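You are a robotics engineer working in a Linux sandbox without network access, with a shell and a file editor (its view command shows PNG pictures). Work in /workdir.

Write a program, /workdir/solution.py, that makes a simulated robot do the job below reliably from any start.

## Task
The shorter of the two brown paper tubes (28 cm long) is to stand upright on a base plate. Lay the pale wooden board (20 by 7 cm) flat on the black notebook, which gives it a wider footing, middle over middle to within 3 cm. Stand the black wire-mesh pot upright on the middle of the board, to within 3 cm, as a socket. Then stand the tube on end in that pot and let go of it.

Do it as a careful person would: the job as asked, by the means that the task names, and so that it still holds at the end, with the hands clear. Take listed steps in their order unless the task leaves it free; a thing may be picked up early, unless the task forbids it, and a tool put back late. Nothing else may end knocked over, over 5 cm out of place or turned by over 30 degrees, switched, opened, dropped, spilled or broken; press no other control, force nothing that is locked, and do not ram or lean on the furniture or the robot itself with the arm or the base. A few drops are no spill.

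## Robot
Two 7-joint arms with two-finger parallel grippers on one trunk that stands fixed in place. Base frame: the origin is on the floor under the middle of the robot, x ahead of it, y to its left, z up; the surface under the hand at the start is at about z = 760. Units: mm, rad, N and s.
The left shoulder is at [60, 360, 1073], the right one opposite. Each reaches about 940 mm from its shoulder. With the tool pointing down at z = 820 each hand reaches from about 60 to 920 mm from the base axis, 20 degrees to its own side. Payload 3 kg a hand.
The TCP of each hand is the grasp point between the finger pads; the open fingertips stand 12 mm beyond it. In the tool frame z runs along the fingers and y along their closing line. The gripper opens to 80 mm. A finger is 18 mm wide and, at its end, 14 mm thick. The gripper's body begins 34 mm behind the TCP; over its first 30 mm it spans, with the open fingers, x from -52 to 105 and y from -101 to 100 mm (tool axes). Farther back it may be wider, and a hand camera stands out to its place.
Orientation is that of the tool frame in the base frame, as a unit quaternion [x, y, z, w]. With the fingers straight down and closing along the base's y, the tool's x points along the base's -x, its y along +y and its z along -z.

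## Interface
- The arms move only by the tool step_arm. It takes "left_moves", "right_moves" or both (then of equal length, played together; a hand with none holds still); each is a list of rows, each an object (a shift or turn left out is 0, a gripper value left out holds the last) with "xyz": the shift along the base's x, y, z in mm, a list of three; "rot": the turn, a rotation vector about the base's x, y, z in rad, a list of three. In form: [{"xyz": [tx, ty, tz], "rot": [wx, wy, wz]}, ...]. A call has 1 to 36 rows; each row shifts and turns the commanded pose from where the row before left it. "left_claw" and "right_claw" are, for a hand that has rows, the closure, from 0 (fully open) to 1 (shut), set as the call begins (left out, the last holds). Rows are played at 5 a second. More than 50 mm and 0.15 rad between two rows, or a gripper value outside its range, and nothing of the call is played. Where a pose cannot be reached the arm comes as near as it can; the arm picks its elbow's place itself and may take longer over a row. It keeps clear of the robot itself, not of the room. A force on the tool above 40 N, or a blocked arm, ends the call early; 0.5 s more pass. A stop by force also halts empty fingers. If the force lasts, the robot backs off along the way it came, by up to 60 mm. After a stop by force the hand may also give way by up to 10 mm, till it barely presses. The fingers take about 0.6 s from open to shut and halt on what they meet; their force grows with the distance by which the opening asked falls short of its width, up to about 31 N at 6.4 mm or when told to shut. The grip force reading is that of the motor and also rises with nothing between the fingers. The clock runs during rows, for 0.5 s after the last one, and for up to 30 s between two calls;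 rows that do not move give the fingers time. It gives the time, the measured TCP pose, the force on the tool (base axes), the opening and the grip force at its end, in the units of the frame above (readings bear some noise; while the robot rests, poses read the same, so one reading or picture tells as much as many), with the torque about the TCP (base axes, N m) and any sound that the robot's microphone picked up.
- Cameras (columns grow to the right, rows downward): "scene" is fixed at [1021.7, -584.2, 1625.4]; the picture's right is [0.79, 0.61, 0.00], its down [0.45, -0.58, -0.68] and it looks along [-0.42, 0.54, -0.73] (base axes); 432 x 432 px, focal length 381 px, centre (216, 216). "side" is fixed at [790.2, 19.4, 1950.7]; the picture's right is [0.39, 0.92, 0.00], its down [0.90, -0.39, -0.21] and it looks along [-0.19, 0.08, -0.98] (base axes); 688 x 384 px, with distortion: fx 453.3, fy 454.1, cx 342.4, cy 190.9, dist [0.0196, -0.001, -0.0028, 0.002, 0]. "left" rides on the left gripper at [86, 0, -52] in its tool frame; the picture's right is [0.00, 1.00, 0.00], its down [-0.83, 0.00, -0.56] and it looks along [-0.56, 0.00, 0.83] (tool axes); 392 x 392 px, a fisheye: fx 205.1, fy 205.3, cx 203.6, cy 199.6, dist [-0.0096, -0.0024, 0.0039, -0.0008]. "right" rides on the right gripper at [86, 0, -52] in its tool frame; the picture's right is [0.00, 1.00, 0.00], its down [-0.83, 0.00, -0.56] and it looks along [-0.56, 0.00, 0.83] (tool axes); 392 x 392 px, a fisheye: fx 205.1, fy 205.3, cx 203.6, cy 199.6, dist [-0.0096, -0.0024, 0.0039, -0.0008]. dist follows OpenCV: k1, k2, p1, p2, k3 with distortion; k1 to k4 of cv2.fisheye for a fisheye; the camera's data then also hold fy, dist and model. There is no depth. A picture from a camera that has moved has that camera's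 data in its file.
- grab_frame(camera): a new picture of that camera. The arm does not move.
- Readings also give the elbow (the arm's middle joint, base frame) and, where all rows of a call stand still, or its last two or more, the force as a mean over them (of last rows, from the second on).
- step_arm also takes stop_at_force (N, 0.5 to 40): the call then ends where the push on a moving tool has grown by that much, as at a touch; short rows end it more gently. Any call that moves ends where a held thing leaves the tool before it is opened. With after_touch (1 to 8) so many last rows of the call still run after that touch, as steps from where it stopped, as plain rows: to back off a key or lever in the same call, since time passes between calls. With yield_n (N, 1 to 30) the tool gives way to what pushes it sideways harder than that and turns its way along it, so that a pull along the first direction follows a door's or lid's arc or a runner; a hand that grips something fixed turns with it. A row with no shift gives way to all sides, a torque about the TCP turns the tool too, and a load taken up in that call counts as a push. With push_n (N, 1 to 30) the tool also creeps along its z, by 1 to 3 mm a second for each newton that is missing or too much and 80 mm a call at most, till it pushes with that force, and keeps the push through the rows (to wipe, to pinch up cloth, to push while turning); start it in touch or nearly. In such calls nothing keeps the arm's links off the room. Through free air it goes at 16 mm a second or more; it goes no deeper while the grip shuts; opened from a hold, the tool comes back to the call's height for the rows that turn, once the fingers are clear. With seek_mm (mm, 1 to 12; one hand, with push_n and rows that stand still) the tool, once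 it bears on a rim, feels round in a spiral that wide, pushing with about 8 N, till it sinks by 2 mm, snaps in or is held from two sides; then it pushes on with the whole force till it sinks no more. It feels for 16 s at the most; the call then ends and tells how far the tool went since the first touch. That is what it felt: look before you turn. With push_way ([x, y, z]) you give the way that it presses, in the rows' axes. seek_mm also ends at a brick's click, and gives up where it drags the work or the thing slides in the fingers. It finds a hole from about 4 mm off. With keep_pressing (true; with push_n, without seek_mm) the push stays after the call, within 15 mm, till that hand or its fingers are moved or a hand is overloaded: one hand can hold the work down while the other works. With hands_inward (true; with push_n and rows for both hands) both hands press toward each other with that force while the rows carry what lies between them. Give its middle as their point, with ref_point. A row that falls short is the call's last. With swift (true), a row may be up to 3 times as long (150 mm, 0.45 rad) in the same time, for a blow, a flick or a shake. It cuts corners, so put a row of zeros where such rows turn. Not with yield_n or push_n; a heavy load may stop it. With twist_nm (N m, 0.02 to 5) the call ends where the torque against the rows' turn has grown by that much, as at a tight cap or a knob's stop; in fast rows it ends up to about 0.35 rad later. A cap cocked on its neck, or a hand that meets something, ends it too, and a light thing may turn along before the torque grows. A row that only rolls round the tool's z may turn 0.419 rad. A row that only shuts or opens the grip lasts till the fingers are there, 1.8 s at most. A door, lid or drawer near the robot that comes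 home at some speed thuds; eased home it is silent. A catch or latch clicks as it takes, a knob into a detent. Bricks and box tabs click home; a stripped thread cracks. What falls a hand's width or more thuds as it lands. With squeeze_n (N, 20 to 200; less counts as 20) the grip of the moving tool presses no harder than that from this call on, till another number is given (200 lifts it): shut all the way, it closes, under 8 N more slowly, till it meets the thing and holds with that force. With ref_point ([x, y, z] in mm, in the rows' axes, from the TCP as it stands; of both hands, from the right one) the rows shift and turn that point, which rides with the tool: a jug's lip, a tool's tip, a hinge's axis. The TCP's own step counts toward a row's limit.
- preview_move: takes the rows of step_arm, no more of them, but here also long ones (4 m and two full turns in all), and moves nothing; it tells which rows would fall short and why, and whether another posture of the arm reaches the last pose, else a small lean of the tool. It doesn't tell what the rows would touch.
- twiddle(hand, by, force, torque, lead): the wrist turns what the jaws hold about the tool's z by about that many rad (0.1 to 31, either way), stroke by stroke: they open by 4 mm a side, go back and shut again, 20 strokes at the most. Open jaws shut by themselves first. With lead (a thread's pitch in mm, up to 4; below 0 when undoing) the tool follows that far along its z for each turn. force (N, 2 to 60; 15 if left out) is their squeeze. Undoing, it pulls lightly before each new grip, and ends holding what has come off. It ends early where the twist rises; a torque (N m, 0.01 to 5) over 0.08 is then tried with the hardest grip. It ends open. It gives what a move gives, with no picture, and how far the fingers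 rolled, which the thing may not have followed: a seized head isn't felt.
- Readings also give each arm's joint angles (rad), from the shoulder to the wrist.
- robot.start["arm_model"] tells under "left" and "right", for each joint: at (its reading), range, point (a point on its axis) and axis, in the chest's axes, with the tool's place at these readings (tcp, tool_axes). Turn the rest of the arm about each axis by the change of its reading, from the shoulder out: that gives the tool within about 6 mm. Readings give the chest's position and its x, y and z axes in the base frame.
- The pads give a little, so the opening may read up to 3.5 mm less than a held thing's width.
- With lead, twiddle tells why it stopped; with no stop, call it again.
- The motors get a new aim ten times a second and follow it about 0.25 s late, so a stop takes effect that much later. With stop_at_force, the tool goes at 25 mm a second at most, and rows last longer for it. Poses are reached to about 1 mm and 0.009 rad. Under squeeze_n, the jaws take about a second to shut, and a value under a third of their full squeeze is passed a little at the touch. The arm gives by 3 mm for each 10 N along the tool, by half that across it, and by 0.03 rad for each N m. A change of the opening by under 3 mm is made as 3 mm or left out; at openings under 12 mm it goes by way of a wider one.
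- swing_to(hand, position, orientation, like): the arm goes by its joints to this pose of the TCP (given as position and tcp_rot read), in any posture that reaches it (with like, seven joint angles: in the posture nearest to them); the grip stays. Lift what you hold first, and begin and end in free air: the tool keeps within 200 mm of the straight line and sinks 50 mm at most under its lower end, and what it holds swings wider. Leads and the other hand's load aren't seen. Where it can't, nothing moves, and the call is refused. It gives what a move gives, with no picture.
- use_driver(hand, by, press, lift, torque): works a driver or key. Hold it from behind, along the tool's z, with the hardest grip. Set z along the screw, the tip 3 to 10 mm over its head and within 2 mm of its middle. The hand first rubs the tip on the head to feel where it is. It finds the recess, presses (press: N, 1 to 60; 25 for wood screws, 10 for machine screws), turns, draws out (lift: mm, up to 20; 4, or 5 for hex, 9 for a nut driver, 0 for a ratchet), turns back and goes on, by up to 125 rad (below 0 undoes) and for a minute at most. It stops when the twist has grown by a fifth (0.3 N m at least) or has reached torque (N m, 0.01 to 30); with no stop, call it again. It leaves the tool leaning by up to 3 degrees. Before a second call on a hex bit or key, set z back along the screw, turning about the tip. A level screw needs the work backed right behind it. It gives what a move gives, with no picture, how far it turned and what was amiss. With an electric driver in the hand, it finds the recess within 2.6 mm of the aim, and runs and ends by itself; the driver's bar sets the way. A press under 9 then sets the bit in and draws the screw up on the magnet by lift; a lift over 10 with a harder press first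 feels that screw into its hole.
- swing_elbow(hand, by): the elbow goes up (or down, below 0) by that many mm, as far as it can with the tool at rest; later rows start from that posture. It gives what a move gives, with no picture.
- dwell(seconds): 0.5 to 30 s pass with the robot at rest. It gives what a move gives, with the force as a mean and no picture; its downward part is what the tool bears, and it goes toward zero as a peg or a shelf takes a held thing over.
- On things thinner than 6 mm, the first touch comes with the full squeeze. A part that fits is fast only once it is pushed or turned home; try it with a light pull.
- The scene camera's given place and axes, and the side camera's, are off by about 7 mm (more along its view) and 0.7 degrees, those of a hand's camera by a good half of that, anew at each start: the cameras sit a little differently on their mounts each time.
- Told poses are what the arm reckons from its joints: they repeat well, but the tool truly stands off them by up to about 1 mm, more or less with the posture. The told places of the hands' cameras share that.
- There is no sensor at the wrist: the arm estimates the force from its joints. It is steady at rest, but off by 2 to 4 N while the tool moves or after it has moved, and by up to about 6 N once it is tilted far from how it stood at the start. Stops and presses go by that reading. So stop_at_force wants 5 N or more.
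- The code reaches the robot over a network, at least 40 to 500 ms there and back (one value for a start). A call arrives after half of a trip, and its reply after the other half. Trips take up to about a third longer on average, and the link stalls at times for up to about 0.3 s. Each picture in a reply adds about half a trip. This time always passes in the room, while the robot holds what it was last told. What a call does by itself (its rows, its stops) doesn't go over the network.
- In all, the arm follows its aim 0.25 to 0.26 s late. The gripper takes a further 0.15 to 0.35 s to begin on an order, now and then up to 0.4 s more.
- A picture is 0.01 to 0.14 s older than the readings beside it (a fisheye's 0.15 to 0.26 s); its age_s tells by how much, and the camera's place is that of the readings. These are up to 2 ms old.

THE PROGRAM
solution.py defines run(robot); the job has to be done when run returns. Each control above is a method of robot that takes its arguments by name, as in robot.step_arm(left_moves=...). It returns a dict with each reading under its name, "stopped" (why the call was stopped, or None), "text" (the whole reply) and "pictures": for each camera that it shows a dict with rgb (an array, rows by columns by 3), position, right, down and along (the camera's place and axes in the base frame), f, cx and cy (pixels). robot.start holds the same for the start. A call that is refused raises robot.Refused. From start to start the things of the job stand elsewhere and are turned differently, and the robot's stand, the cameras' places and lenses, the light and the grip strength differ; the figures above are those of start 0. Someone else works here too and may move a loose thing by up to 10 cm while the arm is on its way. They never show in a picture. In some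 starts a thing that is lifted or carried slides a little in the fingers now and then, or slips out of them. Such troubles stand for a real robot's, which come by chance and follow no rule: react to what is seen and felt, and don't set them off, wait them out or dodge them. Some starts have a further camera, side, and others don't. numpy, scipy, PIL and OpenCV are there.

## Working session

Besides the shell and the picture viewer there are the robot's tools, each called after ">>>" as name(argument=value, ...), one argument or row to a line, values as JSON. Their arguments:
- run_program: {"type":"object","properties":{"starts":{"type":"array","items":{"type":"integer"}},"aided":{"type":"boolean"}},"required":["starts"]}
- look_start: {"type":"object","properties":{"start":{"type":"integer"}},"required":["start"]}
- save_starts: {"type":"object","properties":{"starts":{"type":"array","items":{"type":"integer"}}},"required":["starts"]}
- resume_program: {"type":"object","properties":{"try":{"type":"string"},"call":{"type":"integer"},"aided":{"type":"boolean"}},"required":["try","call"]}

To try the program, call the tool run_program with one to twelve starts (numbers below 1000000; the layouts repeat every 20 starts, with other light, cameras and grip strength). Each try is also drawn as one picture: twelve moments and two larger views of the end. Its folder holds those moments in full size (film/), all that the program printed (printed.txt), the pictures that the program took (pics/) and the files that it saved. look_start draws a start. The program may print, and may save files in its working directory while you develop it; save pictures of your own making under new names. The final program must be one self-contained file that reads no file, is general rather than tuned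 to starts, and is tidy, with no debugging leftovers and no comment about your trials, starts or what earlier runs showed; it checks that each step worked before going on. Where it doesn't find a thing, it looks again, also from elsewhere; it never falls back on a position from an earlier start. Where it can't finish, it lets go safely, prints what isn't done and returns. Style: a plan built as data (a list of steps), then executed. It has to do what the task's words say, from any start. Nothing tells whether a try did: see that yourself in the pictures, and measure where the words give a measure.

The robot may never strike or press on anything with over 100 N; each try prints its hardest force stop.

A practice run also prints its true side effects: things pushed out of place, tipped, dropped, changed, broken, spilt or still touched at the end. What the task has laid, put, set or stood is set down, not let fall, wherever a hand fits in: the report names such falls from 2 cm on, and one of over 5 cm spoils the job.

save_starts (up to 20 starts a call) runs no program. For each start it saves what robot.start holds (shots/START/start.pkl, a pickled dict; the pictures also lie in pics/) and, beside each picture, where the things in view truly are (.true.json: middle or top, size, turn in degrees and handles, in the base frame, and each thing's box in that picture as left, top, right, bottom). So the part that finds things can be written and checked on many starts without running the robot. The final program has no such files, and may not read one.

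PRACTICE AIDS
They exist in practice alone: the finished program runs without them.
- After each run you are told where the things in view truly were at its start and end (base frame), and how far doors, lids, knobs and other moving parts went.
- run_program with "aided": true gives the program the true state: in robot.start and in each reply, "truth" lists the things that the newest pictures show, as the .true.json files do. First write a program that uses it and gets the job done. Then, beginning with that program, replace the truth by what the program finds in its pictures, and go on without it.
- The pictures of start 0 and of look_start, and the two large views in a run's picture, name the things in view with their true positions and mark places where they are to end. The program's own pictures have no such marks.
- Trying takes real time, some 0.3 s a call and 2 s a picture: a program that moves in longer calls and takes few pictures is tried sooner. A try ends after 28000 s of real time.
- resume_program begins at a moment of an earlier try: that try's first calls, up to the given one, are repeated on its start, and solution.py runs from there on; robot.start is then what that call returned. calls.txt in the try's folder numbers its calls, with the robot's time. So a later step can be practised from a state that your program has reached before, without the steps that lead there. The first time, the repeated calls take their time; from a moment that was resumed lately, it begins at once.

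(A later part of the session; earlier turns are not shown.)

```bash
cd /workdir && grep -n -A22 "STEP stand the pot" runs/024_start83/res.txt | head -40 | cut -c1-200; echo; grep -A22 "STEP stand the pot" runs/024_start84/res.txt | head -30| cut -c1-200; echo; sed -n '/STEP lay/,/STEP stand the pot/p' runs/024_start87/res.txt | cut -c1-170 | head -90
```

```text
45:  97.8 #58 STEP stand the pot upright on the middle of the board
46- 104.4 #62   mv r 19 [728, -218, 1045] [255, 0, -46] op80.0/0 F [1, 3, 0] 
47- 107.5 #63   mv l 10 [664, 490, 980] [184, 0, -17] op38.0/0 F [-1, 3, 1] 
48- 108.5 #64   mv l 2 [664, 490, 979] [184, 0, -17] op38.0/0 F [-1, 3, 2] 
49- 108.5 #65 find pot [22] True [0.85, 0.85] [710, 456, 809] yaw 0 lean 0.0 err [-0.5, 0.9, 0.0]
50- 110.7 #66   mv l 6 [690, 493, 899] [184, 0, -17] op38.0/0 F [-1, 1, 0] 
51- 110.7 #67 find pot [23] True [0.89, 0.89] [711, 456, 809] yaw 0 lean 0.0 err [-0.3, 0.5, 0.0]
52- 114.3 #68   mv l 13 [705, 494, 845] [184, 0, -17] op38.0/0 F [0, 4, 0] 
53- 116.3 #69   mv l 5 [705, 494, 845] [184, 0, -17] op5.2/43 F [0, 4, 0]  pot[708, 456, 809]y96t0
54- 118.3 #71   mv l 25 [715, 439, 919] [184, 0, -17] op0.0/33 F [0, 2, 0] stopped in row 8 (left hand): the held thing left the tool pot[543, 486, 655]y85t158
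55- 118.3 #71 SETBACK the pot slipped out of the fingers
56- 120.7 #72   mv l 9 [680, 437, 1033] [184, 0, -17] op0.0/33 F [-1, 2, 0]  pot[387, 526, 49]y72t0
57- 123.3 #73   mv l 7 [650, 340, 1080] [180, 14, 0] op80.0/0 F [1, 2, -1] 
58- 127.7 #74   mv r 19 [650, -340, 1080] [180, -14, 0] op80.0/0 F [2, 3, -2] 
59- 127.7 #76 disc pot [24, 25] 0.52 [0.34, 0.34, 0.34] None 
60- 138.7 #78   mv l 14 [500, 256, 1090] [132, 0, -38] op80.0/0 F [-1, 2, 1] 
61- 142.1 #80   mv r 14 [500, -256, 1090] [227, 0, -38] op80.0/0 F [1, 2, 1] 
62- 142.1 #82 disc pot [26, 27] 0.52 [0.34, 0.34, 0.41] None 
63- 152.5 #84   mv l 13 [648, 187, 1150] [172, 0, -5] op80.0/0 F [0, 2, 0] 
64- 155.5 #86   mv r 12 [648, -187, 1150] [188, 0, -5] op80.0/0 F [1, 2, -1] 
65- 155.5 #88 disc pot [28, 29] 0.52 [0.36, 0.36, 0.36] None 
66- 166.4 #90   mv l 16 [618, 540, 1080] [179, 0, -1] op80.0/0 F [-1, 2, 1] 
67- 170.2 #92   mv r 16 [616, -540, 1080] [181, 0, -1] op80.0/0 F [0, 2, 0] 
--
77: 194.9 #106 STEP stand the pot upright on the middle of the board
78- 194.9 #106 SETBACK the pot is not to be seen
79- 197.5 #107   mv l 4 [650, 341, 1080] [180, 14, 0] op80.0/0 F [-1, 1, 0] 
80- 198.9 #108   mv r 4 [650, -341, 1079] [180, -14, 0] op80.0/0 F [1, 3, 0] 
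81- 198.9 #110 disc pot [36, 37] 0.52 [0.37, 0.37, 0.36] None 
82- 209.1 #112   mv l 13 [481, 244, 1090] [145, 0, -42] op80.0/0 F [0, 4, 0] 
83- 212.4 #114   mv r 13 [481, -245, 1089] [215, 0, -42] op80.0/0 F [1, 3, 0] 
84- 212.4 #116 disc pot [38, 39] 0.52 [0.32, 0.32, 0.32] None 
85- 222.9 #118   mv l 14 [650, 190, 1150] [178, 0, 6] op80.0/0 F [0, 2, 0] 
86- 226.3 #120   mv r 14 [650, -190, 1150] [183, 0, 6] op80.0/0 F [1, 2, 1] 
87- 226.3 #122 disc pot [40, 41] 0.52 [0.33, 0.33, 0.34] None 
88- 237.6 #124   mv l 16 [616, 560, 1080] [188, 0, -2] op80.0/0 F [-1, 1, 0] 
89- 241.4 #126   mv r 16 [617, -559, 1080] [172, 0, -2] op80.0/0 F [0, 2, -1] 
90- 241.4 #128 disc pot [42, 43] 0.52 [0.37, 0.37, 0.38] None 
91- 251.8 #130   mv l 13 [716, 282, 1111] [175, 0, -18] op80.0/0 F [-1, 2, 0] 
92- 255.0 #132   mv r 13 [717, -281, 1110] [185, 0, -18] op80.0/0 F [2, 2, 0] 

  77.9 #42 STEP stand the pot upright on the middle of the board
  85.5 #46   mv r 16 [593, -283, 1046] [235, 0, -46] op80.0/0 F [0, -2, 0] 
  87.9 #47   mv l 8 [734, 323, 980] [173, 0, -17] op38.0/0 F [-3, -3, 1] 
  89.1 #48   mv l 2 [734, 324, 980] [173, 0, -17] op38.0/0 F [-3, -3, 1] 
  89.1 #49 find pot [18] True [0.85, 0.86] [773, 280, 809] yaw 0 lean 0.0 err [1.1, -0.1, 0.0]
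  92.0 #50   mv l 6 [760, 321, 900] [173, 0, -17] op38.0/0 F [-4, -1, 1] 
  92.0 #51 find pot [19] True [0.86, 0.87] [774, 280, 809] yaw 0 lean 0.0 err [2.2, -0.5, 0.0]
  96.3 #52   mv l 13 [776, 318, 845] [173, 0, -17] op38.0/0 F [-1, 0, 1] 
  98.7 #53   mv l 5 [776, 318, 845] [173, 0, -17] op4.4/44 F [-2, 0, 1] 
 101.5 #55   mv l 21 [764, 233, 919] [172, 0, -17] op0.0/34 F [-4, 0, 2] stopped in row 9 (left hand): the held thing left the tool pot[771, 328, 801]y-177t89
 101.5 #55 SETBACK the pot slipped out of the fingers
 104.2 #56   mv l 10 [728, 237, 1033] [172, 0, -17] op0.0/34 F [-2, -1, 2]  pot[773, 327, 800]y178t90
 107.2 #57   mv l 8 [650, 340, 1080] [180, 14, 0] op80.0/0 F [-2, -2, 0] 
 111.3 #58   mv r 16 [650, -340, 1080] [180, -14, 0] op80.0/0 F [-1, -1, -2] 
 111.3 #60 disc pot [20, 21] 0.52 [0.51, 0.51, 0.53] None 
 122.9 #62   mv l 14 [500, 254, 1090] [140, 0, -44] op80.0/0 F [-2, 0, 0] 
 126.8 #64   mv r 14 [500, -254, 1090] [220, 0, -43] op80.0/0 F [2, 0, -2] 
 126.8 #66 disc pot [22, 23] 0.59 [0.59, 0.59, 0.6] [775, 327, 800] yaw 87 lean 90.0 err [2.3, -0.1, 0.0]
 138.5 #68   mv l 15 [627, 184, 1149] [182, 0, 6] op80.0/0 F [-1, 0, -1] 
 142.7 #70   mv r 15 [628, -184, 1150] [178, 0, 6] op80.0/0 F [0, 0, -2] 
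 142.7 #72 disc pot [24, 25] 0.59 [0.51, 0.51, 0.51] [775, 327, 800] yaw 87 lean 90.0 err [2.3, -0.1, 0.0]
 154.8 #74   mv l 16 [602, 541, 1081] [184, 0, -2] op80.0/0 F [-3, -2, 2] 
 159.1 #76   mv r 16 [603, -541, 1081] [176, 0, -1] op80.0/0 F [0, 1, -1] 
--
 187.6 #90 STEP stand the pot upright on the middle of the board
 194.4 #94   mv r 16 [593, -281, 1046] [235, 0, -46] op80.0/0 F [-1, -1, 0] 
 200.0 #95   mv l 21 [744, 462, 913] [268, 0, 41] op38.4/0 F [-2, 0, 2] 
 201.2 #96   mv l 2 [743, 462, 912] [268, 0, 41] op38.4/0 F [-3, 0, 1] 
 201.2 #97 find pot [32] True [0.75, 0.75] [775, 327, 800] yaw 88 lean 90.0 err [1.7, 0.1, 0.0]
 204.0 #98   mv l 6 [739, 405, 848] [268, 0, 41] op38.4/0 F [-3, 1, -2] 

   5.3 #8 STEP lay the board flat on the middle of the notebook
  26.6 #12   mv l 19 [576, 273, 1046] [105, 0, -46] op80.0/0 F [0, -2, 0] 
  31.4 #13   mv r 19 [591, -234, 915] [270, 0, 0] op74.0/0 F [0, 0, 0] 
  32.5 #14   mv r 2 [591, -234, 915] [270, 0, 0] op74.0/0 F [0, 0, 0] 
  32.5 #15 find board [6] True [0.92, 0.92] [596, -237, 766] yaw 90 lean 0.0 err [0.8, -2.7, 0.0]
  34.7 #16   mv r 6 [596, -237, 829] [270, 0, 0] op74.0/0 F [0, 0, -1]  board[639, -254, 766]y88t0
  34.7 #17 find board [7] True [0.49, 0.91, 0.91, 0.91, 0.91, 0.91] [620, -246, 766] yaw 89 lean 0.0 err [-29.0, 12.3, 0.0]
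  34.7 #17 SETBACK the board is not where it was seen before
  37.9 #18   mv r 9 [597, -237, 949] [270, 0, 0] op74.0/0 F [-1, 1, -2]  board[686, -275, 766]y88t0
  42.8 #19   mv r 19 [650, -339, 1080] [180, -15, 0] op80.0/0 F [0, 0, 0] 
  47.2 #20   mv l 19 [650, 340, 1081] [180, 14, 0] op80.0/0 F [0, 1, -1] 
  47.2 #22 find notebook [8, 9] True [0.75, 0.77] [631, 65, 766] yaw 1 lean 0.0 err [-5.4, 0.1, 0.5]
  47.2 #22 find board [8, 9] True [0.3, 0.33, 0.74, 0.74, 0.8] [681, -275, 766] yaw 88 lean 0.0 err [-4.7, -0.3, 0.0]
  47.2 #22 find pot [8, 9] True [0.7, 0.72] [676, 504, 809] yaw 0 lean 0.0 err [-3.9, -2.7, 0.0]
  47.2 #22 find tube [8, 9] True [0.65, 0.67] [736, 185, 788] yaw 1 lean 90.0 err [-4.2, -4.8, 0.0]
  47.2 #22 STEP lay the board flat on the middle of the notebook
  54.7 #26   mv l 19 [576, 271, 1045] [105, 0, -46] op80.0/0 F [0, -1, 0] 
  59.5 #27   mv r 19 [681, -275, 915] [268, 0, 0] op74.0/0 F [0, -1, 0] 
  60.5 #28   mv r 2 [682, -275, 914] [268, 0, 0] op74.0/0 F [0, -1, 0] 
  60.5 #29 find board [10] True [0.88, 0.88] [687, -277, 766] yaw 88 lean 0.0 err [1.0, -2.0, 0.0]
  62.8 #30   mv r 6 [687, -277, 830] [268, 0, 0] op74.0/0 F [0, 0, 0] 
  62.8 #31 find board [11] True [0.92, 0.93] [687, -276, 766] yaw 88 lean 0.0 err [1.0, -1.1, 0.0]
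  66.7 #32   mv r 14 [687, -276, 774] [268, 0, 0] op74.0/0 F [0, 0, 0] 
  68.7 #33   mv r 5 [687, -277, 774] [268, 0, 0] op59.2/40 F [0, 0, 0] 
  73.6 #35   mv r 21 [649, -43, 846] [181, 0, 0] op59.2/41 F [-1, 0, -2]  board[650, -43, 838]y1t0
  73.6 #36 find notebook [12] True [0.68, 0.87] [632, 68, 766] yaw 1 lean 0.0 err [-3.8, 2.9, 0.5]
  73.6 #37 load board [12, 13] [0.79, 0.79] prior 0.76 NEW 3.4 [648, -43, 839] yaw 1 lean 1.2 err [-1.7, 0.4, 1.1]
  77.5 #39   mv r 10 [632, 67, 846] [181, 0, -1] op59.2/41 F [-1, -1, -2]  board[634, 67, 837]y2t1
  77.5 #40 find notebook [14] True [0.66, 0.76] [632, 64, 766] yaw -2 lean 0.0 err [-3.6, -1.3, 0.5]
  77.5 #41 load board [14, 15] [0.82, 0.82] prior 0.75 NEW 6.3 [627, 67, 837] yaw 1 lean 0.9 err [-7.1, 0.1, 0.5]
  80.5 #43   mv r 5 [638, 63, 846] [178, 0, 0] op59.2/41 F [-1, 0, -2]  board[640, 63, 837]y-2t0
  80.5 #44 find notebook [16] True [0.64, 0.8] [633, 65, 766] yaw -1 lean 0.0 err [-2.9, -0.5, 0.5]
  80.5 #45 load board [16, 17] [0.84, 0.84] prior 0.67 NEW 6.0 [627, 64, 838] yaw -2 lean 0.6 err [-12.5, 0.7, 1.4]
  83.4 #47   mv r 5 [644, 64, 845] [179, 0, 1] op59.2/41 F [-1, -1, 0]  board[645, 64, 836]y-1t1
  83.4 #48 find notebook [18] True [0.63, 0.79] [633, 64, 766] yaw -1 lean 0.0 err [-2.8, -0.7, 0.5]
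  83.4 #49 load board [18, 19] [0.78, 0.82] prior 0.64 NEW 6.2 [628, 65, 839] yaw -1 lean 0.2 err [-17.2, 0.6, 2.0]
  86.4 #51   mv r 5 [649, 64, 844] [179, 0, 0] op59.2/41 F [-1, -1, -1]  board[650, 64, 836]y-1t1
  86.4 #52 find notebook [20] True [0.64, 0.79] [633, 64, 766] yaw -1 lean 0.0 err [-2.9, -0.5, 0.5]
  86.4 #53 load board [20, 21] [0.78, 0.78] prior 0.65 NEW 18.7 [649, 64, 836] yaw -1 lean 1.3 err [-0.9, 0.4, 0.1]
  89.3 #55   mv r 5 [633, 64, 846] [179, 0, -1] op59.2/41 F [0, 1, -1]  board[634, 64, 837]y-1t0
  89.3 #56 find notebook [22] True [0.65, 0.81] [633, 64, 766] yaw -2 lean 0.0 err [-3.1, -0.9, 0.5]
  89.3 #57 load board [22, 23] [0.85, 0.85] prior 0.75 NEW 5.9 [628, 64, 838] yaw -1 lean 0.5 err [-6.3, 0.5, 1.0]
  92.2 #59   mv r 5 [638, 64, 846] [178, 0, 0] op59.2/41 F [-1, 1, -1]  board[639, 64, 838]y-2t0
  92.2 #60 find notebook [24] True [0.64, 0.8] [633, 64, 766] yaw -1 lean 0.0 err [-2.8, -0.6, 0.5]
  92.2 #61 load board [24, 25] [0.82, 0.82] prior 0.67 NEW 5.5 [628, 64, 839] yaw -2 lean 0.4 err [-11.5, 0.3, 1.4]
  95.1 #63   mv r 5 [643, 64, 844] [179, 0, 0] op59.2/41 F [0, 1, -1]  board[645, 64, 836]y-1t1
  95.1 #64 find notebook [26] True [0.64, 0.81] [633, 64, 766] yaw -1 lean 0.0 err [-2.9, -0.6, 0.5]
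  95.1 #65 load board [26, 27] [0.82, 0.81] prior 0.64 NEW 7.5 [627, 65, 838] yaw -1 lean 0.6 err [-17.8, 0.7, 2.2]
  95.1 #65 SETBACK the board does not stay lined up
 100.7 #67   mv r 18 [612, -108, 844] [270, 0, 1] op59.2/40 F [-1, 1, -2]  board[611, -106, 835]y91t1
 100.7 #69 load board [28, 29] [0.77, 0.77] prior 0.75 kept [612, -124, 838] yaw 90 lean 0.1 err [0.6, -17.0, 2.6]
 104.4 #71   mv r 10 [590, -219, 844] [270, 0, 1] op59.2/41 F [-1, 0, -2]  board[590, -218, 836]y91t1
 104.4 #73 load board [30, 31] [0.72, 0.72] prior 0.70 kept [590, -235, 838] yaw 90 lean 0.4 err [0.4, -18.2, 2.0]
 109.1 #75   mv r 15 [591, -216, 784] [270, 0, 1] op59.2/41 F [0, 0, -2]  board[591, -215, 775]y91t1
 111.2 #76   mv r 15 [590, -216, 774] [270, 0, 0] op59.2/40 F [-1, 0, -2] stopped in row 8 (right hand): TOUCH board[590, -215, 766]y91t0
 113.2 #77   mv r 5 [590, -217, 774] [270, 0, 0] op74.2/0 F [-1, 0, -1] 
 115.7 #78   mv r 9 [591, -216, 894] [270, 0, 0] op74.2/0 F [0, 0, -1] 
 120.5 #79   mv r 19 [650, -341, 1080] [180, -14, 0] op80.0/0 F [0, 1, 0] 
 125.0 #80   mv l 19 [650, 339, 1081] [180, 14, 0] op80.0/0 F [1, -2, 2] 
 125.0 #82 find notebook [32, 33] True [0.8, 0.79] [631, 66, 766] yaw 1 lean 0.0 err [-4.7, 1.2, 0.5]
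 125.0 #82 find pot [32, 33] True [0.72, 0.71] [676, 504, 809] yaw 0 lean 0.0 err [-3.6, -2.6, 0.0]
 125.0 #82 find tube [32, 33] True [0.66, 0.68] [736, 187, 788] yaw 0 lean 90.0 err [-3.8, -2.6, 0.0]
 125.0 #82 find board [32, 33] True [0.83, 0.86] [586, -216, 766] yaw 91 lean 0.0 err [-4.1, 0.2, 0.0]
 125.0 #82 STEP lay the board flat on the middle of the notebook
 131.9 #86   mv l 19 [576, 273, 1046] [105, 0, -46] op80.0/0 F [0, -2, 0] 
 136.9 #87   mv r 20 [586, -216, 915] [271, 0, 0] op74.0/0 F [0, 0, 2] 
 138.0 #88   mv r 2 [586, -216, 914] [271, 0, 0] op74.0/0 F [0, -1, 1] 
 138.0 #89 find board [34] True [0.91, 0.91] [591, -218, 766] yaw 91 lean 0.0 err [1.0, -2.2, 0.0]
 140.2 #90   mv r 6 [590, -217, 830] [271, 0, 0] op74.0/0 F [-2, 0, -1] 
 140.2 #91 find board [35] True [0.88, 0.89] [591, -219, 766] yaw 91 lean 0.0 err [0.6, -2.9, 0.0]
 144.1 #92   mv r 14 [591, -219, 774] [271, 0, 0] op74.0/0 F [-1, 1, 0] 
 146.1 #93   mv r 5 [591, -219, 774] [271, 0, 0] op59.2/41 F [-1, 1, 0] 
 151.1 #95   mv r 21 [616, -44, 847] [181, 0, 0] op59.2/41 F [0, 1, 0]  board[620, -44, 839]y1t0
 151.1 #96 find notebook [36] True [0.71, 0.88] [632, 70, 766] yaw 2 lean 0.0 err [-4.3, 4.7, 0.5]
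 151.1 #97 load board [36, 37] [0.88, 0.88] prior 0.76 NEW 2.6 [619, -43, 839] yaw 1 lean 0.2 err [-1.1, 0.5, 0.2]
 155.1 #99   mv r 10 [629, 70, 846] [182, 0, 0] op59.2/41 F [-1, 0, -2]  board[632, 69, 838]y2t0
 155.1 #100 find notebook [38] True [0.63, 0.77] [633, 64, 766] yaw -2 lean 0.0 err [-3.2, -1.5, 0.5]
 155.1 #101 load board [38, 39] [0.87, 0.87] prior 0.87 kept [632, 70, 838] yaw 2 lean 0.3 err [-0.1, 0.6, -0.1]
 158.0 #103   mv r 5 [630, 64, 846] [178, 0, 0] op59.2/41 F [-1, 1, 0]  board[633, 63, 838]y-2t0
 158.0 #104 find notebook [40] True [0.68, 0.73] [632, 63, 766] yaw -2 lean 0.0 err [-3.5, -1.7, 0.5]
 158.0 #105 load board [40, 41] [0.85, 0.86] prior 0.84 kept [633, 64, 838] yaw -2 lean 0.2 err [-0.2, 0.5, 0.2]
 162.3 #107   mv r 12 [630, 63, 799] [178, 0, 0] op59.2/41 F [0, 0, 0]  board[634, 63, 791]y-2t0
 164.8 #108   mv r 15 [631, 64, 787] [178, 0, 0] op59.2/41 F [-1, 1, -1] stopped in row 10 (right hand): TOUCH board[634, 64, 779]y-2t0
 166.9 #109   mv r 5 [630, 63, 787] [178, 0, 0] op74.2/0 F [-1, 1, -1] 
 169.5 #110   mv r 10 [630, 63, 907] [178, 0, 0] op74.2/0 F [-1, 0, 1] 
 169.5 #112 find board [42, 43] True [0.87, 0.89] [631, 62, 779] yaw -2 lean 0.0 err [-1.9, -0.7, 0.0]
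 174.8 #113   mv r 18 [649, -340, 1079] [180, -14, 0] op80.0/0 F [0, 1, -1] 
 179.3 #114   mv l 19 [649, 340, 1081] [180, 14, 0] op80.0/0 F [-1, -1, 1] 
 179.3 #116 find notebook [44, 45] True [0.61, 0.65] [631, 67, 766] yaw 0 lean 0.0 err [-5.1, 1.6, 0.5]
 179.3 #116 find pot [44, 45] True [0.7, 0.73] [677, 504, 809] yaw 0 lean 0.0 err [-3.2, -2.8, 0.0]
```

```bash
cd /workdir && for d in runs/024_*; do echo $d; grep " find " $d/res.txt | tail -4 | cut -c1-140; done; grep -h -B3 "SETBACK the pot slipped" runs/0*/res.txt | cut -c1-190
```

```text
runs/024_start80
 208.8 #101 find notebook [34, 35] True [0.74, 0.73] [676, -137, 766] yaw 180 lean 0.0 err [-2.1, -2.2, 0.5]
 208.8 #101 find board [34, 35] True [0.83, 0.82] [677, -137, 779] yaw 0 lean 0.0 err [-0.6, -1.2, 0.0]
 208.8 #101 find pot [34, 35] True [0.41, 0.47, 0.42, 0.43, 0.44] [678, -135, 834] yaw -179 lean 0.0 err [-2.0, 0.6, 0.0]
 208.8 #101 find tube [34, 35] True [0.68, 0.71] [680, -136, 930] yaw 179 lean 0.0 err [1.2, -2.2, -0.5]
runs/024_start82
 196.5 #113 find notebook [36, 37] True [0.67, 0.73] [681, -38, 766] yaw 24 lean 0.0 err [1.4, -2.9, 0.5]
 196.5 #113 find board [36, 37] True [0.68, 0.7] [682, -39, 779] yaw 24 lean 0.0 err [-0.9, -2.3, 0.0]
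 196.5 #113 find pot [36, 37] True [0.41, 0.44, 0.41, 0.42, 0.44] [683, -39, 834] yaw 0 lean 0.0 err [0.0, 0.4, 0.0]
 196.5 #113 find tube [36, 37] True [0.6, 0.64] [683, -39, 930] yaw 88 lean 0.0 err [0.5, -3.1, -0.5]
runs/024_start83
 542.4 #276 find board [94, 95] True [0.77, 0.73] [783, -12, 779] yaw 79 lean 0.0 err [1.3, -0.7, 0.0]
 612.4 #310 find notebook [106, 107] True [0.77, 0.81] [780, -11, 766] yaw 80 lean 0.0 err [-1.9, -2.1, 0.5]
 612.4 #310 find tube [106, 107] True [0.59, 0.62] [841, 187, 788] yaw 1 lean 90.0 err [0.9, -3.5, 0.0]
 612.4 #310 find board [106, 107] True [0.76, 0.75] [783, -12, 779] yaw 79 lean 0.0 err [1.3, -0.7, 0.0]
runs/024_start84
 314.2 #153 find notebook [50, 51] True [0.75, 0.77] [715, -107, 766] yaw 50 lean 0.0 err [-1.4, -0.6, 0.5]
 314.2 #153 find board [50, 51] True [0.64, 0.68] [715, -108, 779] yaw 50 lean 0.0 err [0.8, 0.4, 0.0]
 314.2 #153 find pot [50, 51] True [0.43, 0.44] [721, -107, 834] yaw -174 lean 0.0 err [3.8, -1.3, 0.0]
 314.2 #153 find tube [50, 51] True [0.7, 0.7] [719, -105, 930] yaw -164 lean 0.0 err [1.1, -1.4, -0.5]
runs/024_start85
 196.6 #95 find notebook [32, 33] True [0.82, 0.83] [710, -7, 766] yaw 93 lean 0.0 err [-2.7, -2.3, 0.5]
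 196.6 #95 find board [32, 33] True [0.7, 0.71] [711, -8, 779] yaw 93 lean 0.0 err [0.8, -0.5, 0.0]
 196.6 #95 find pot [32, 33] True [0.49, 0.5] [710, -8, 834] yaw 8 lean 0.0 err [1.4, -0.8, 0.0]
 196.6 #95 find tube [32, 33] True [0.59, 0.62] [712, -2, 930] yaw 161 lean 0.0 err [2.2, 6.7, -0.5]
runs/024_start86
 180.3 #97 find notebook [32, 33] True [0.78, 0.74] [694, -69, 766] yaw 117 lean 0.0 err [-0.8, -1.5, 0.5]
 180.3 #97 find board [32, 33] True [0.72, 0.78] [695, -69, 779] yaw 117 lean 0.0 err [0.7, 0.5, 0.0]
 180.3 #97 find pot [32, 33] True [0.44, 0.47] [695, -69, 834] yaw 0 lean 0.0 err [0.2, -1.9, 0.0]
 180.3 #97 find tube [32, 33] True [0.58, 0.62] [693, -68, 930] yaw -179 lean 0.0 err [0.4, -1.9, -0.5]
runs/024_start87
 286.2 #177 find notebook [63, 64] True [0.64, 0.7] [631, 61, 766] yaw -1 lean 0.0 err [-5.0, -3.7, 0.5]
 286.2 #177 find board [63, 64] True [0.75, 0.77] [631, 62, 779] yaw -2 lean 0.0 err [-1.9, -0.7, 0.0]
 286.2 #177 find pot [63, 64] True [0.34, 0.47, 0.41, 0.34, 0.48] [629, 61, 834] yaw 178 lean 0.0 err [-1.8, -2.7, 0.0]
 286.2 #177 find tube [63, 64] True [0.59, 0.63] [629, 71, 930] yaw 180 lean 0.0 err [0.3, 7.8, -0.5]
runs/024_start89
 192.4 #114 find notebook [37, 38] True [0.77, 0.74] [723, 27, 766] yaw 151 lean 0.0 err [0.2, -1.4, 0.5]
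 192.4 #114 find board [37, 38] True [0.73, 0.74] [725, 27, 779] yaw -29 lean 0.0 err [-0.5, 0.1, 0.0]
 192.4 #114 find pot [37, 38] True [0.44, 0.46] [725, 28, 834] yaw -149 lean 0.0 err [1.6, 0.4, 0.0]
 192.4 #114 find tube [37, 38] True [0.65, 0.66] [723, 31, 930] yaw -92 lean 0.0 err [-0.6, 2.9, -1.5]
runs/024_start92
 229.6 #121 find notebook [40, 41] True [0.79, 0.81] [615, 15, 766] yaw 71 lean 0.0 err [-3.4, -1.0, 0.5]
 229.6 #121 find board [40, 41] True [0.76, 0.8] [615, 15, 779] yaw 71 lean 0.0 err [0.3, -0.1, 0.0]
 229.6 #121 find pot [40, 41] True [0.44, 0.49] [613, 13, 834] yaw -48 lean 0.0 err [-0.5, -1.6, 0.0]
 229.6 #121 find tube [40, 41] True [0.59, 0.61] [614, 14, 930] yaw -112 lean 0.0 err [0.8, -0.3, -0.5]
runs/024_start99
 193.7 #99 find notebook [33, 34] True [0.78, 0.77] [637, 13, 766] yaw 154 lean 0.0 err [-1.5, 0.4, 0.5]
 193.7 #99 find board [33, 34] True [0.77, 0.78] [638, 14, 779] yaw 154 lean 0.0 err [-0.1, 1.5, 0.0]
 193.7 #99 find pot [33, 34] True [0.38, 0.43, 0.38, 0.37, 0.44] [640, 16, 834] yaw 0 lean 0.0 err [0.6, 0.6, 0.0]
 193.7 #99 find tube [33, 34] True [0.57, 0.69] [639, 16, 930] yaw -89 lean 0.0 err [0.9, 1.3, -0.5]
  83.8 #46   mv l 13 [680, 546, 844] [179, 0, 0] op38.3 F [0, 1, 1] 
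  85.9 #47   mv l 5 [680, 546, 844] [179, 0, 0] op4.9 F [0, 1, 2] 
  88.0 #49   mv l 29 [676, 498, 916] [179, 0, 0] op0.0 F [-1, 2, 0] stopped in row 7 (left hand): the held thing left the tool pot[660, 486, 809]y-53t0
  88.0 #49 SETBACK the pot slipped out of the fingers
--
 118.1 #64   mv l 14 [652, 450, 844] [166, 0, 0] op38.2 F [1, 0, 2] 
 120.1 #65   mv l 5 [652, 450, 844] [166, 0, 0] op4.0 F [1, 1, 2] 
 122.8 #67   mv l 27 [644, 328, 916] [166, 0, 0] op0.0 F [0, 1, 0] stopped in row 11 (left hand): the held thing left the tool pot[646, 400, 809]y-57t0
 122.8 #67 SETBACK the pot slipped out of the fingers
--
  80.6 #46   mv l 13 [680, 545, 844] [179, 0, 0] op38.3/0 F [-1, 1, 1] 
  82.8 #47   mv l 5 [680, 545, 844] [179, 0, 0] op4.9/39 F [-1, 1, 1] 
  85.6 #49   mv l 29 [667, 410, 917] [178, 0, 0] op0.0/28 F [0, 1, 1] stopped in row 12 (left hand): the held thing left the tool pot[670, 399, 812]y-53t2
  85.6 #49 SETBACK the pot slipped out of the fingers
--
 108.2 #53   mv l 19 [720, 152, 916] [199, 0, 0] op3.4/30 F [1, -1, 0]  pot[733, 117, 881]y31t0
 111.4 #54   mv l 8 [720, 153, 899] [200, 0, -57] op3.8/30 F [0, -3, -2]  pot[760, 128, 881]y40t57
 114.2 #55   mv l 4 [720, 152, 901] [200, 0, -57] op39.5/0 F [0, -2, -2]  board[707, 6, 779]y50t0 pot[805, 131, 809]y-50t0 roll[791, 285, 790]y178t169
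 114.2 #55 SETBACK the pot slipped out of the fingers
--
  97.3 #53   mv l 5 [604, 426, 917] [183, 0, 0] op2.7/43 F [0, 2, -2]  pot[606, 389, 882]y-72t0
 101.7 #54   mv l 8 [605, 426, 900] [182, 0, -57] op2.7/43 F [-2, 2, 0]  pot[635, 390, 882]y-79t57
 103.9 #55   mv l 7 [614, 369, 901] [184, 1, -57] op39.8/0 F [-1, 4, -1]  pot[640, 431, 809]y-69t0
 103.9 #55 SETBACK the pot slipped out of the fingers
--
 135.8 #63   mv l 9 [673, 307, 916] [199, 0, 0] op4.6/29 F [-1, 1, -2]  pot[685, 272, 881]y86t0
 139.1 #64   mv l 8 [673, 308, 900] [199, 0, -57] op4.6/29 F [0, 0, -2]  pot[713, 282, 881]y96t57
 142.1 #65   mv l 7 [678, 250, 899] [199, 0, -58] op39.6/0 F [1, 4, 0]  pot[775, 288, 809]y55t0
 142.1 #65 SETBACK the pot slipped out of the fingers
--
  93.4 #53   mv l 12 [660, 355, 915] [203, 0, 0] op5.1/27 F [0, -2, -3]  pot[675, 321, 879]y174t0
  96.6 #54   mv l 8 [661, 357, 898] [203, 0, -57] op5.1/27 F [3, -3, -1]  pot[704, 336, 879]y157t57
  99.4 #55   mv l 7 [668, 298, 899] [205, 0, -57] op40.1/0 F [3, -2, 0]  pot[612, 381, 800]y-65t90 roll[760, 311, 789]y25t93
  99.4 #55 SETBACK the pot slipped out of the fingers
--
  79.3 #46   mv l 13 [654, 409, 845] [165, 0, 0] op37.5/0 F [-2, -1, 4] 
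  81.3 #47   mv l 5 [654, 409, 845] [165, 0, 0] op3.2/43 F [-2, 0, 4]  pot[646, 373, 809]y118t0
  82.7 #49   mv l 19 [654, 408, 908] [165, 0, 0] op0.0/33 F [-1, -1, 1] stopped in row 4 (left hand): the held thing left the tool
  82.7 #49 SETBACK the pot slipped out of the fingers
--
 114.3 #68   mv l 13 [705, 494, 845] [184, 0, -17] op38.0/0 F [0, 4, 0] 
 116.3 #69   mv l 5 [705, 494, 845] [184, 0, -17] op5.2/43 F [0, 4, 0]  pot[708, 456, 809]y96t0
 118.3 #71   mv l 25 [715, 439, 919] [184, 0, -17] op0.0/33 F [0, 2, 0] stopped in row 8 (left hand): the held thing left the tool pot[543, 486, 655]y85t158
 118.3 #71 SETBACK the pot slipped out of the fingers
--
  96.3 #52   mv l 13 [776, 318, 845] [173, 0, -17] op38.0/0 F [-1, 0, 1] 
  98.7 #53   mv l 5 [776, 318, 845] [173, 0, -17] op4.4/44 F [-2, 0, 1] 
 101.5 #55   mv l 21 [764, 233, 919] [172, 0, -17] op0.0/34 F [-4, 0, 2] stopped in row 9 (left hand): the held thing left the tool pot[771, 328, 801]y-177t89
 101.5 #55 SETBACK the pot slipped out of the fingers
```

```bash
cd /workdir && OMP_NUM_THREADS=1 python3 dev/show.py runs/024_start87 14 15 18 19; ls runs/024_start83/film | head -20
```

```text
00_0s.png
01_34s.png
02_63s.png
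03_91s.png
04_118s.png
05_163s.png
06_206s.png
07_262s.png
08_333s.png
09_416s.png
10_524s.png
11_616s.png
```

View /tmp/show.png

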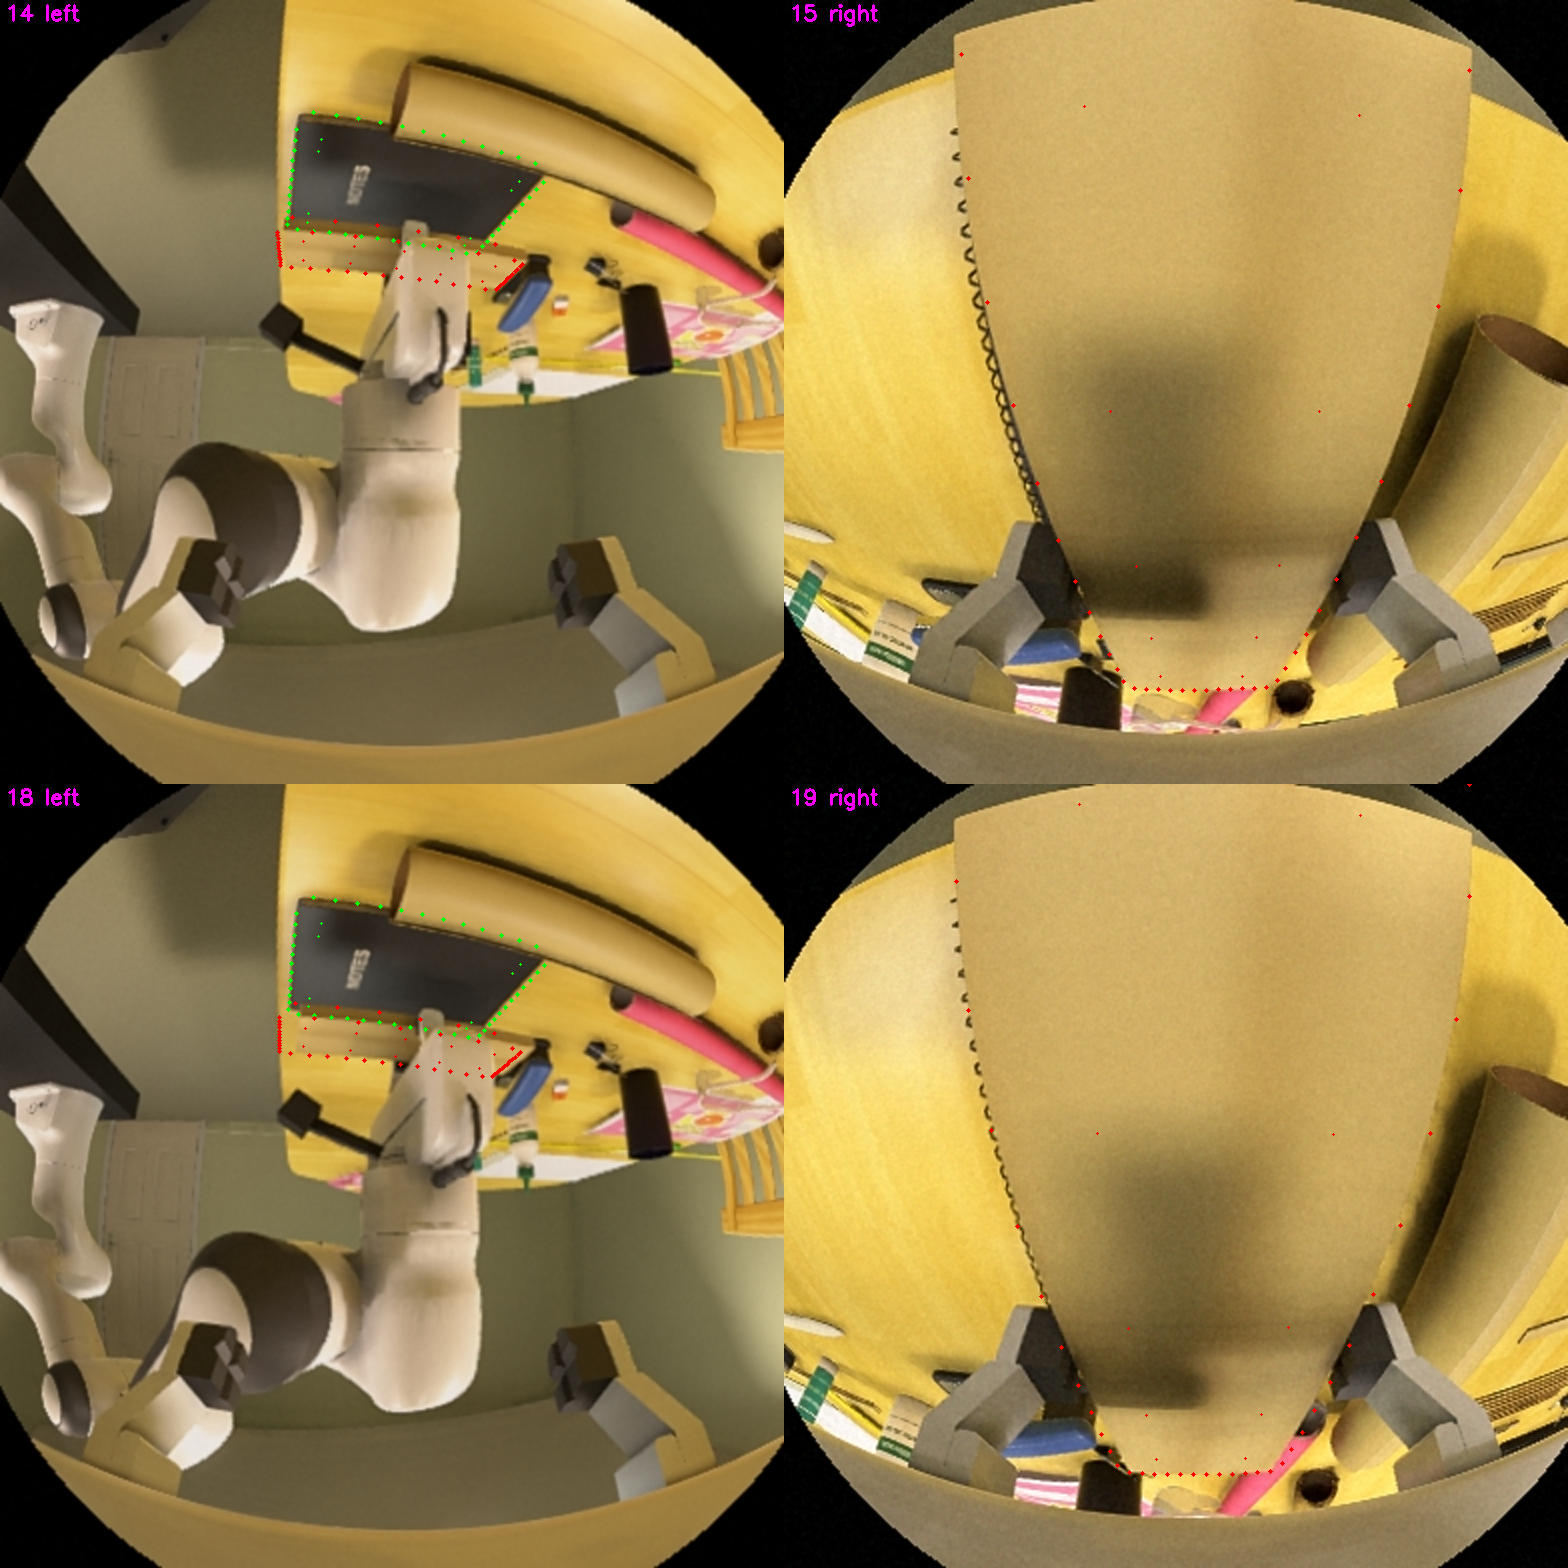

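View /workdir/runs/024_start83/film/04_118s.png

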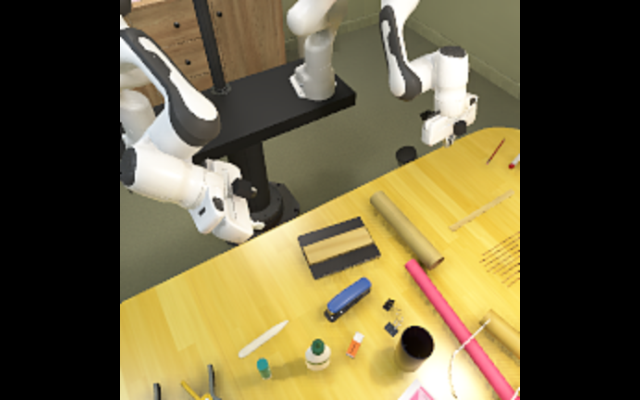

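```bash
cd /workdir && cat dev/mock.py; grep -h -A12 "STEP stand the pot" runs/02[34]_*/res.txt runs/01[89]_*/res.txt | grep -E "op[2-6]\.[0-9]/" | awk '$5==5' | cut -c1-90
```

```text
"""kinematic mock: tests the planner's logic with true poses. mock.py [jitter] starts..."""
import sys, pickle, json, glob, time, io, contextlib, numpy as np
sys.path.insert(0,'/workdir/dev')
import sol
from sol import *
NM = {NOTEBOOK: 'notebook', BOARD: 'scrap board', POT: 'pen pot', TUBE: 'short kraft paper roll'}
def layout(s):
    T={}
    for f in glob.glob(f'/workdir/shots/{s%20}/pics/*.true.json'):
        d=json.load(open(f)); d=d if isinstance(d,list) else d.get('things',d)
        for t in d: T[t['name']]=t
    P={}
    for th,n in NM.items():
        t=T[n]; yaw=np.radians(t['yaw'])+(np.pi/2 if th is NOTEBOOK else 0)
        P[th]=pose_at(t['centre'],turn(yaw*Z)@(ON_SIDE if th is TUBE else np.eye(3)))
    return P
class Mock:
    class Refused(Exception): pass
    def __init__(s,start,P):
        st=pickle.load(open(f'/workdir/shots/{start%20}/start.pkl','rb'))
        s.start={k:v for k,v in st.items() if k!='pictures'}; s.rd=dict(s.start); s.P=P; s.held={}; s.rows=0; s.log=[]
    def T(s,h): return pose_at(s.rd[h+'_position'],Rotation.from_quat(s.rd[h+'_tcp_rot']).as_matrix())
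    def support(s,th):
        z=TABLE_Z;p=s.P[th][:3,3]
        for o,dz in ((NOTEBOOK,6.5),(BOARD,6),(POT,-46)):
            if o is not th and THINGS.index(o)<THINGS.index(th) and (abs(to_local(s.P[o],p)[:2])<o.half[:2]).all(): z=max(z,s.P[o][2,3]+dz)
        return z
    def step_arm(s,**kw):
        h='left' if 'left_moves' in kw else 'right'; T=s.T(h); s.rd['stopped']=None
        if h+'_claw' in kw:
            op=80*(1-kw[h+'_claw']); s.rd[h+'_opening']=op
            if op<1:
                th=min(s.P,key=lambda t:length(to_world(s.P[t],t.points())-T[:3,3]).min()+30*(t is NOTEBOOK))
                s.held[h]=(th,np.linalg.inv(T)@s.P[th]); s.rd[h+'_opening']={BOARD:59,POT:4,TUBE:45,NOTEBOOK:0}[th]
            else: s.held.pop(h,None)
        for r in kw[h+'_moves']:
            assert length(np.array(r.get('xyz',[0,0,0])))<=50 and length(np.array(r.get('rot',[0,0,0])))<=0.15
            T=moved(T,np.r_[r.get('xyz',[0,0,0]),r.get('rot',[0,0,0])]); s.rows+=1
            if h in s.held:
                th,rel=s.held[h]; s.P[th]=T@rel
                if 'stop_at_force' in kw and th.bottom(s.P[th])<s.support(th)-0.1:
                    T=shifted(T,(s.support(th)-th.bottom(s.P[th]))*Z); s.P[th]=T@rel
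                    s.rd['stopped']='as much as was asked'; break
        s.rd[h+'_position']=T[:3,3]; s.rd[h+'_tcp_rot']=Rotation.from_matrix(T[:3,:3]).as_quat()
        s.log.append((h,np.round(tool_place(T)*[1,1,1,57.3,57.3,57.3]).astype(int).tolist()))
        return dict(s.rd)
    def preview_move(s,**kw): return {'text':'ok'}
class Pic:
    def __init__(s,eye): s.eye=eye
M=None
rng=np.random.default_rng(0)
def find(self,thing,pictures):
    if any(t is thing for t,_ in M.held.values()): return False
    if thing is None: return False
    pose=shifted(M.P[thing],rng.normal(size=3)*[.7,.7,0]); known=self.poses.get(thing)
    if known is not None:
        alike=pose@pose_at(rotation=thing.alike); pose=alike[abs(alike-known)[:,:3,:3].sum((1,2)).argmin()]
    self.poses[thing]=pose; self.seen_from[thing]=300; return True
Scene.discover=lambda s,t,p,l: find(s,t,p) and 0.9
Scene.find=find; Scene.find_load=lambda *a,**k:None; Scene.steady=lambda *a:None
Hand.calibrate_camera=lambda s:None; Hand.picture=lambda s:Pic(to_world(s.pose,CAMERA_IN_TOOL[None])[0])
def jitter(P,rng):
    th=THINGS[rng.integers(4)]
    for _ in range(100):
        a=rng.uniform(0,7); p=moved(P[th],np.r_[rng.uniform(40,100)*toward(np.float64(a)),0,0,rng.uniform(-.4,.4)])
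        pts=to_world(p,th.points())
        if 540<p[0,3]<870 and all(length(pts[:,None,:2]-to_world(P[o],o.points())[None,:,:2]).min()>15 for o in P if o is not th):
            P[th]=p; return th.name
def one(s,verbose=False):
    global M
    P=layout(s); j=jitter(P,np.random.default_rng(s)) if s>=20 else None
    P0={t.name:np.round(np.r_[p[:2,3],np.degrees(heading(p[:3,2 if t is TUBE else 0]))]).astype(int).tolist() for t,p in P.items()}
    M=Mock(s,P); out=io.StringIO(); t0=time.time()
    with contextlib.redirect_stdout(out): run(M)
    L=out.getvalue().splitlines(); bad=[l for l in L if not l.startswith(('Next','Done'))]
    return s,j,len(L),M.rows,round(time.time()-t0,1),sorted(set(bad)),(P0 if bad else ''),(M.log if verbose else '')
if __name__=='__main__':
    from multiprocessing import Pool
    sol.ROUNDS=6
    a=sys.argv[1:]
    S=range(int(a[0]),int(a[1])) if len(a)==2 else [int(a[0])]
    if len(S)==1:
        r=one(S[0],True); print(r[:-1]); [print(l) for l in r[-1]]
    else:
        with Pool(2) as p:
            R=p.map(one,S,1)
        for r in R:
            if r[5] or len(S)<=20: print(*r)
        print(sum(bool(r[5]) for r in R),'of',len(R),'with setbacks; mean rows',np.mean([r[3] for r in R]),'cpu',np.mean([r[4] for r in R]))
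  94.1 #51   mv l 5 [733, 536, 846] [167, 0, -17] op5.2/43 F [2, 0, 0]  pot[726, 500, 809]
 149.8 #89   mv l 5 [627, 619, 845] [185, 0, 0] op5.0/23 F [2, 0, 2] 
  84.9 #51   mv l 5 [638, 511, 845] [206, 0, 0] op4.8/34 F [0, 0, 1] 
 113.6 #61   mv l 5 [790, 526, 846] [188, 0, -17] op3.5/34 F [-2, 1, 1]  pot[796, 490, 809
  98.1 #51   mv l 5 [613, 488, 844] [202, 0, 0] op2.7/32 F [-1, 0, -1] 
 127.0 #65   mv l 5 [655, 467, 844] [210, 0, 0] op5.1/23 F [0, -2, 3] 
  93.1 #51   mv l 5 [682, 422, 844] [195, 0, 0] op2.7/34 F [2, -2, 2] 
 171.6 #87   mv l 5 [670, 342, 844] [165, 0, 0] op3.5/36 F [0, 0, 2] 
  81.3 #47   mv l 5 [654, 409, 845] [165, 0, 0] op3.2/43 F [-2, 0, 4]  pot[646, 373, 809]y
 114.9 #67   mv l 5 [651, 412, 844] [172, 0, 0] op4.4/43 F [-1, -1, 3]  pot[646, 375, 809]
 129.2 #71   mv l 5 [774, 431, 846] [178, 0, -17] op4.8/31 F [0, 0, 1]  pot[774, 394, 809]
 105.9 #53   mv l 5 [735, 535, 846] [165, 0, -17] op5.3/42 F [0, 1, 1]  pot[726, 500, 809]
 110.2 #65   mv l 5 [598, 446, 844] [188, 0, 0] op3.8/40 F [-1, 0, 0] 
 116.3 #69   mv l 5 [705, 494, 845] [184, 0, -17] op5.2/43 F [0, 4, 0]  pot[708, 456, 809]
  98.7 #53   mv l 5 [776, 318, 845] [173, 0, -17] op4.4/44 F [-2, 0, 1] 
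 210.6 #101   mv l 5 [737, 370, 806] [268, 0, 41] op4.4/44 F [-1, 2, 1]  pot[771, 324, 803
 102.1 #49   mv l 5 [668, 402, 844] [193, 0, 0] op3.1/40 F [-1, 0, -2]  pot[677, 366, 809]
  90.8 #49   mv l 5 [708, 333, 844] [200, 0, 0] op4.4/24 F [-1, 1, 0] 
 198.1 #127   mv l 5 [681, 543, 845] [179, 0, 0] op4.6/41 F [1, 0, 3] 
  85.3 #49   mv l 5 [670, 398, 844] [195, 0, 0] op5.1/23 F [-1, 0, 1] 
 136.0 #73   mv l 5 [690, 398, 844] [163, 0, 0] op3.4/29 F [0, 0, 0]  pot[700, 434, 809]y-
  95.0 #49   mv l 5 [676, 462, 845] [180, 0, 0] op4.7/26 F [0, 1, 2] 
  87.8 #47   mv l 5 [722, 535, 844] [191, 0, 0] op3.1/31 F [0, -2, 1] 
 153.1 #83   mv l 5 [763, 393, 843] [208, 0, 0] op4.9/33 F [-2, 2, 1] 
  78.5 #47   mv l 5 [595, 445, 844] [194, 0, 0] op4.5/26 F [1, -2, 2] 
 118.4 #67   mv l 5 [712, 492, 846] [182, 0, -17] op4.1/34 F [-1, 0, 0] 
  88.8 #47   mv l 5 [777, 318, 846] [172, 0, -17] op4.4/40 F [1, -2, 2] 
  88.2 #43   mv l 5 [671, 402, 844] [188, 0, 0] op2.7/28 F [2, 0, 0]  pot[675, 365, 809]y8
  87.8 #47   mv l 5 [705, 331, 845] [206, 0, 0] op5.0/27 F [1, -1, -1] 
  80.5 #43   mv l 5 [626, 491, 846] [179, 0, -17] op4.6/31 F [1, 1, 1] 
  89.4 #47   mv l 5 [749, 512, 846] [174, 0, -18] op5.2/39 F [0, 0, 1]  pot[746, 475, 809]
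  82.2 #43   mv l 5 [676, 421, 844] [205, 0, 0] op4.9/33 F [-2, 0, 2] 
 100.3 #57   mv l 5 [624, 346, 844] [168, 0, 0] op3.4/27 F [-1, -2, 0] 
  81.5 #44   mv l 5 [632, 335, 844] [162, 0, 0] op3.2/33 F [2, 0, 0] 
  80.8 #47   mv l 5 [678, 460, 844] [177, 0, 0] op4.0/30 F [-1, 0, -1] 
 265.7 #143   mv r 5 [584, -82, 854] [242, 0, -17] op5.1/30 F [1, 0, 1]  pot[622, -89, 818
  82.9 #47   mv l 5 [718, 386, 843] [173, 0, 0] op4.9/21 F [0, 0, 1] 
  91.3 #53   mv l 5 [649, 12, 920] [163, 0, -2] op4.5/21 F [-2, 1, 0]  pot[639, -23, 880]y
```

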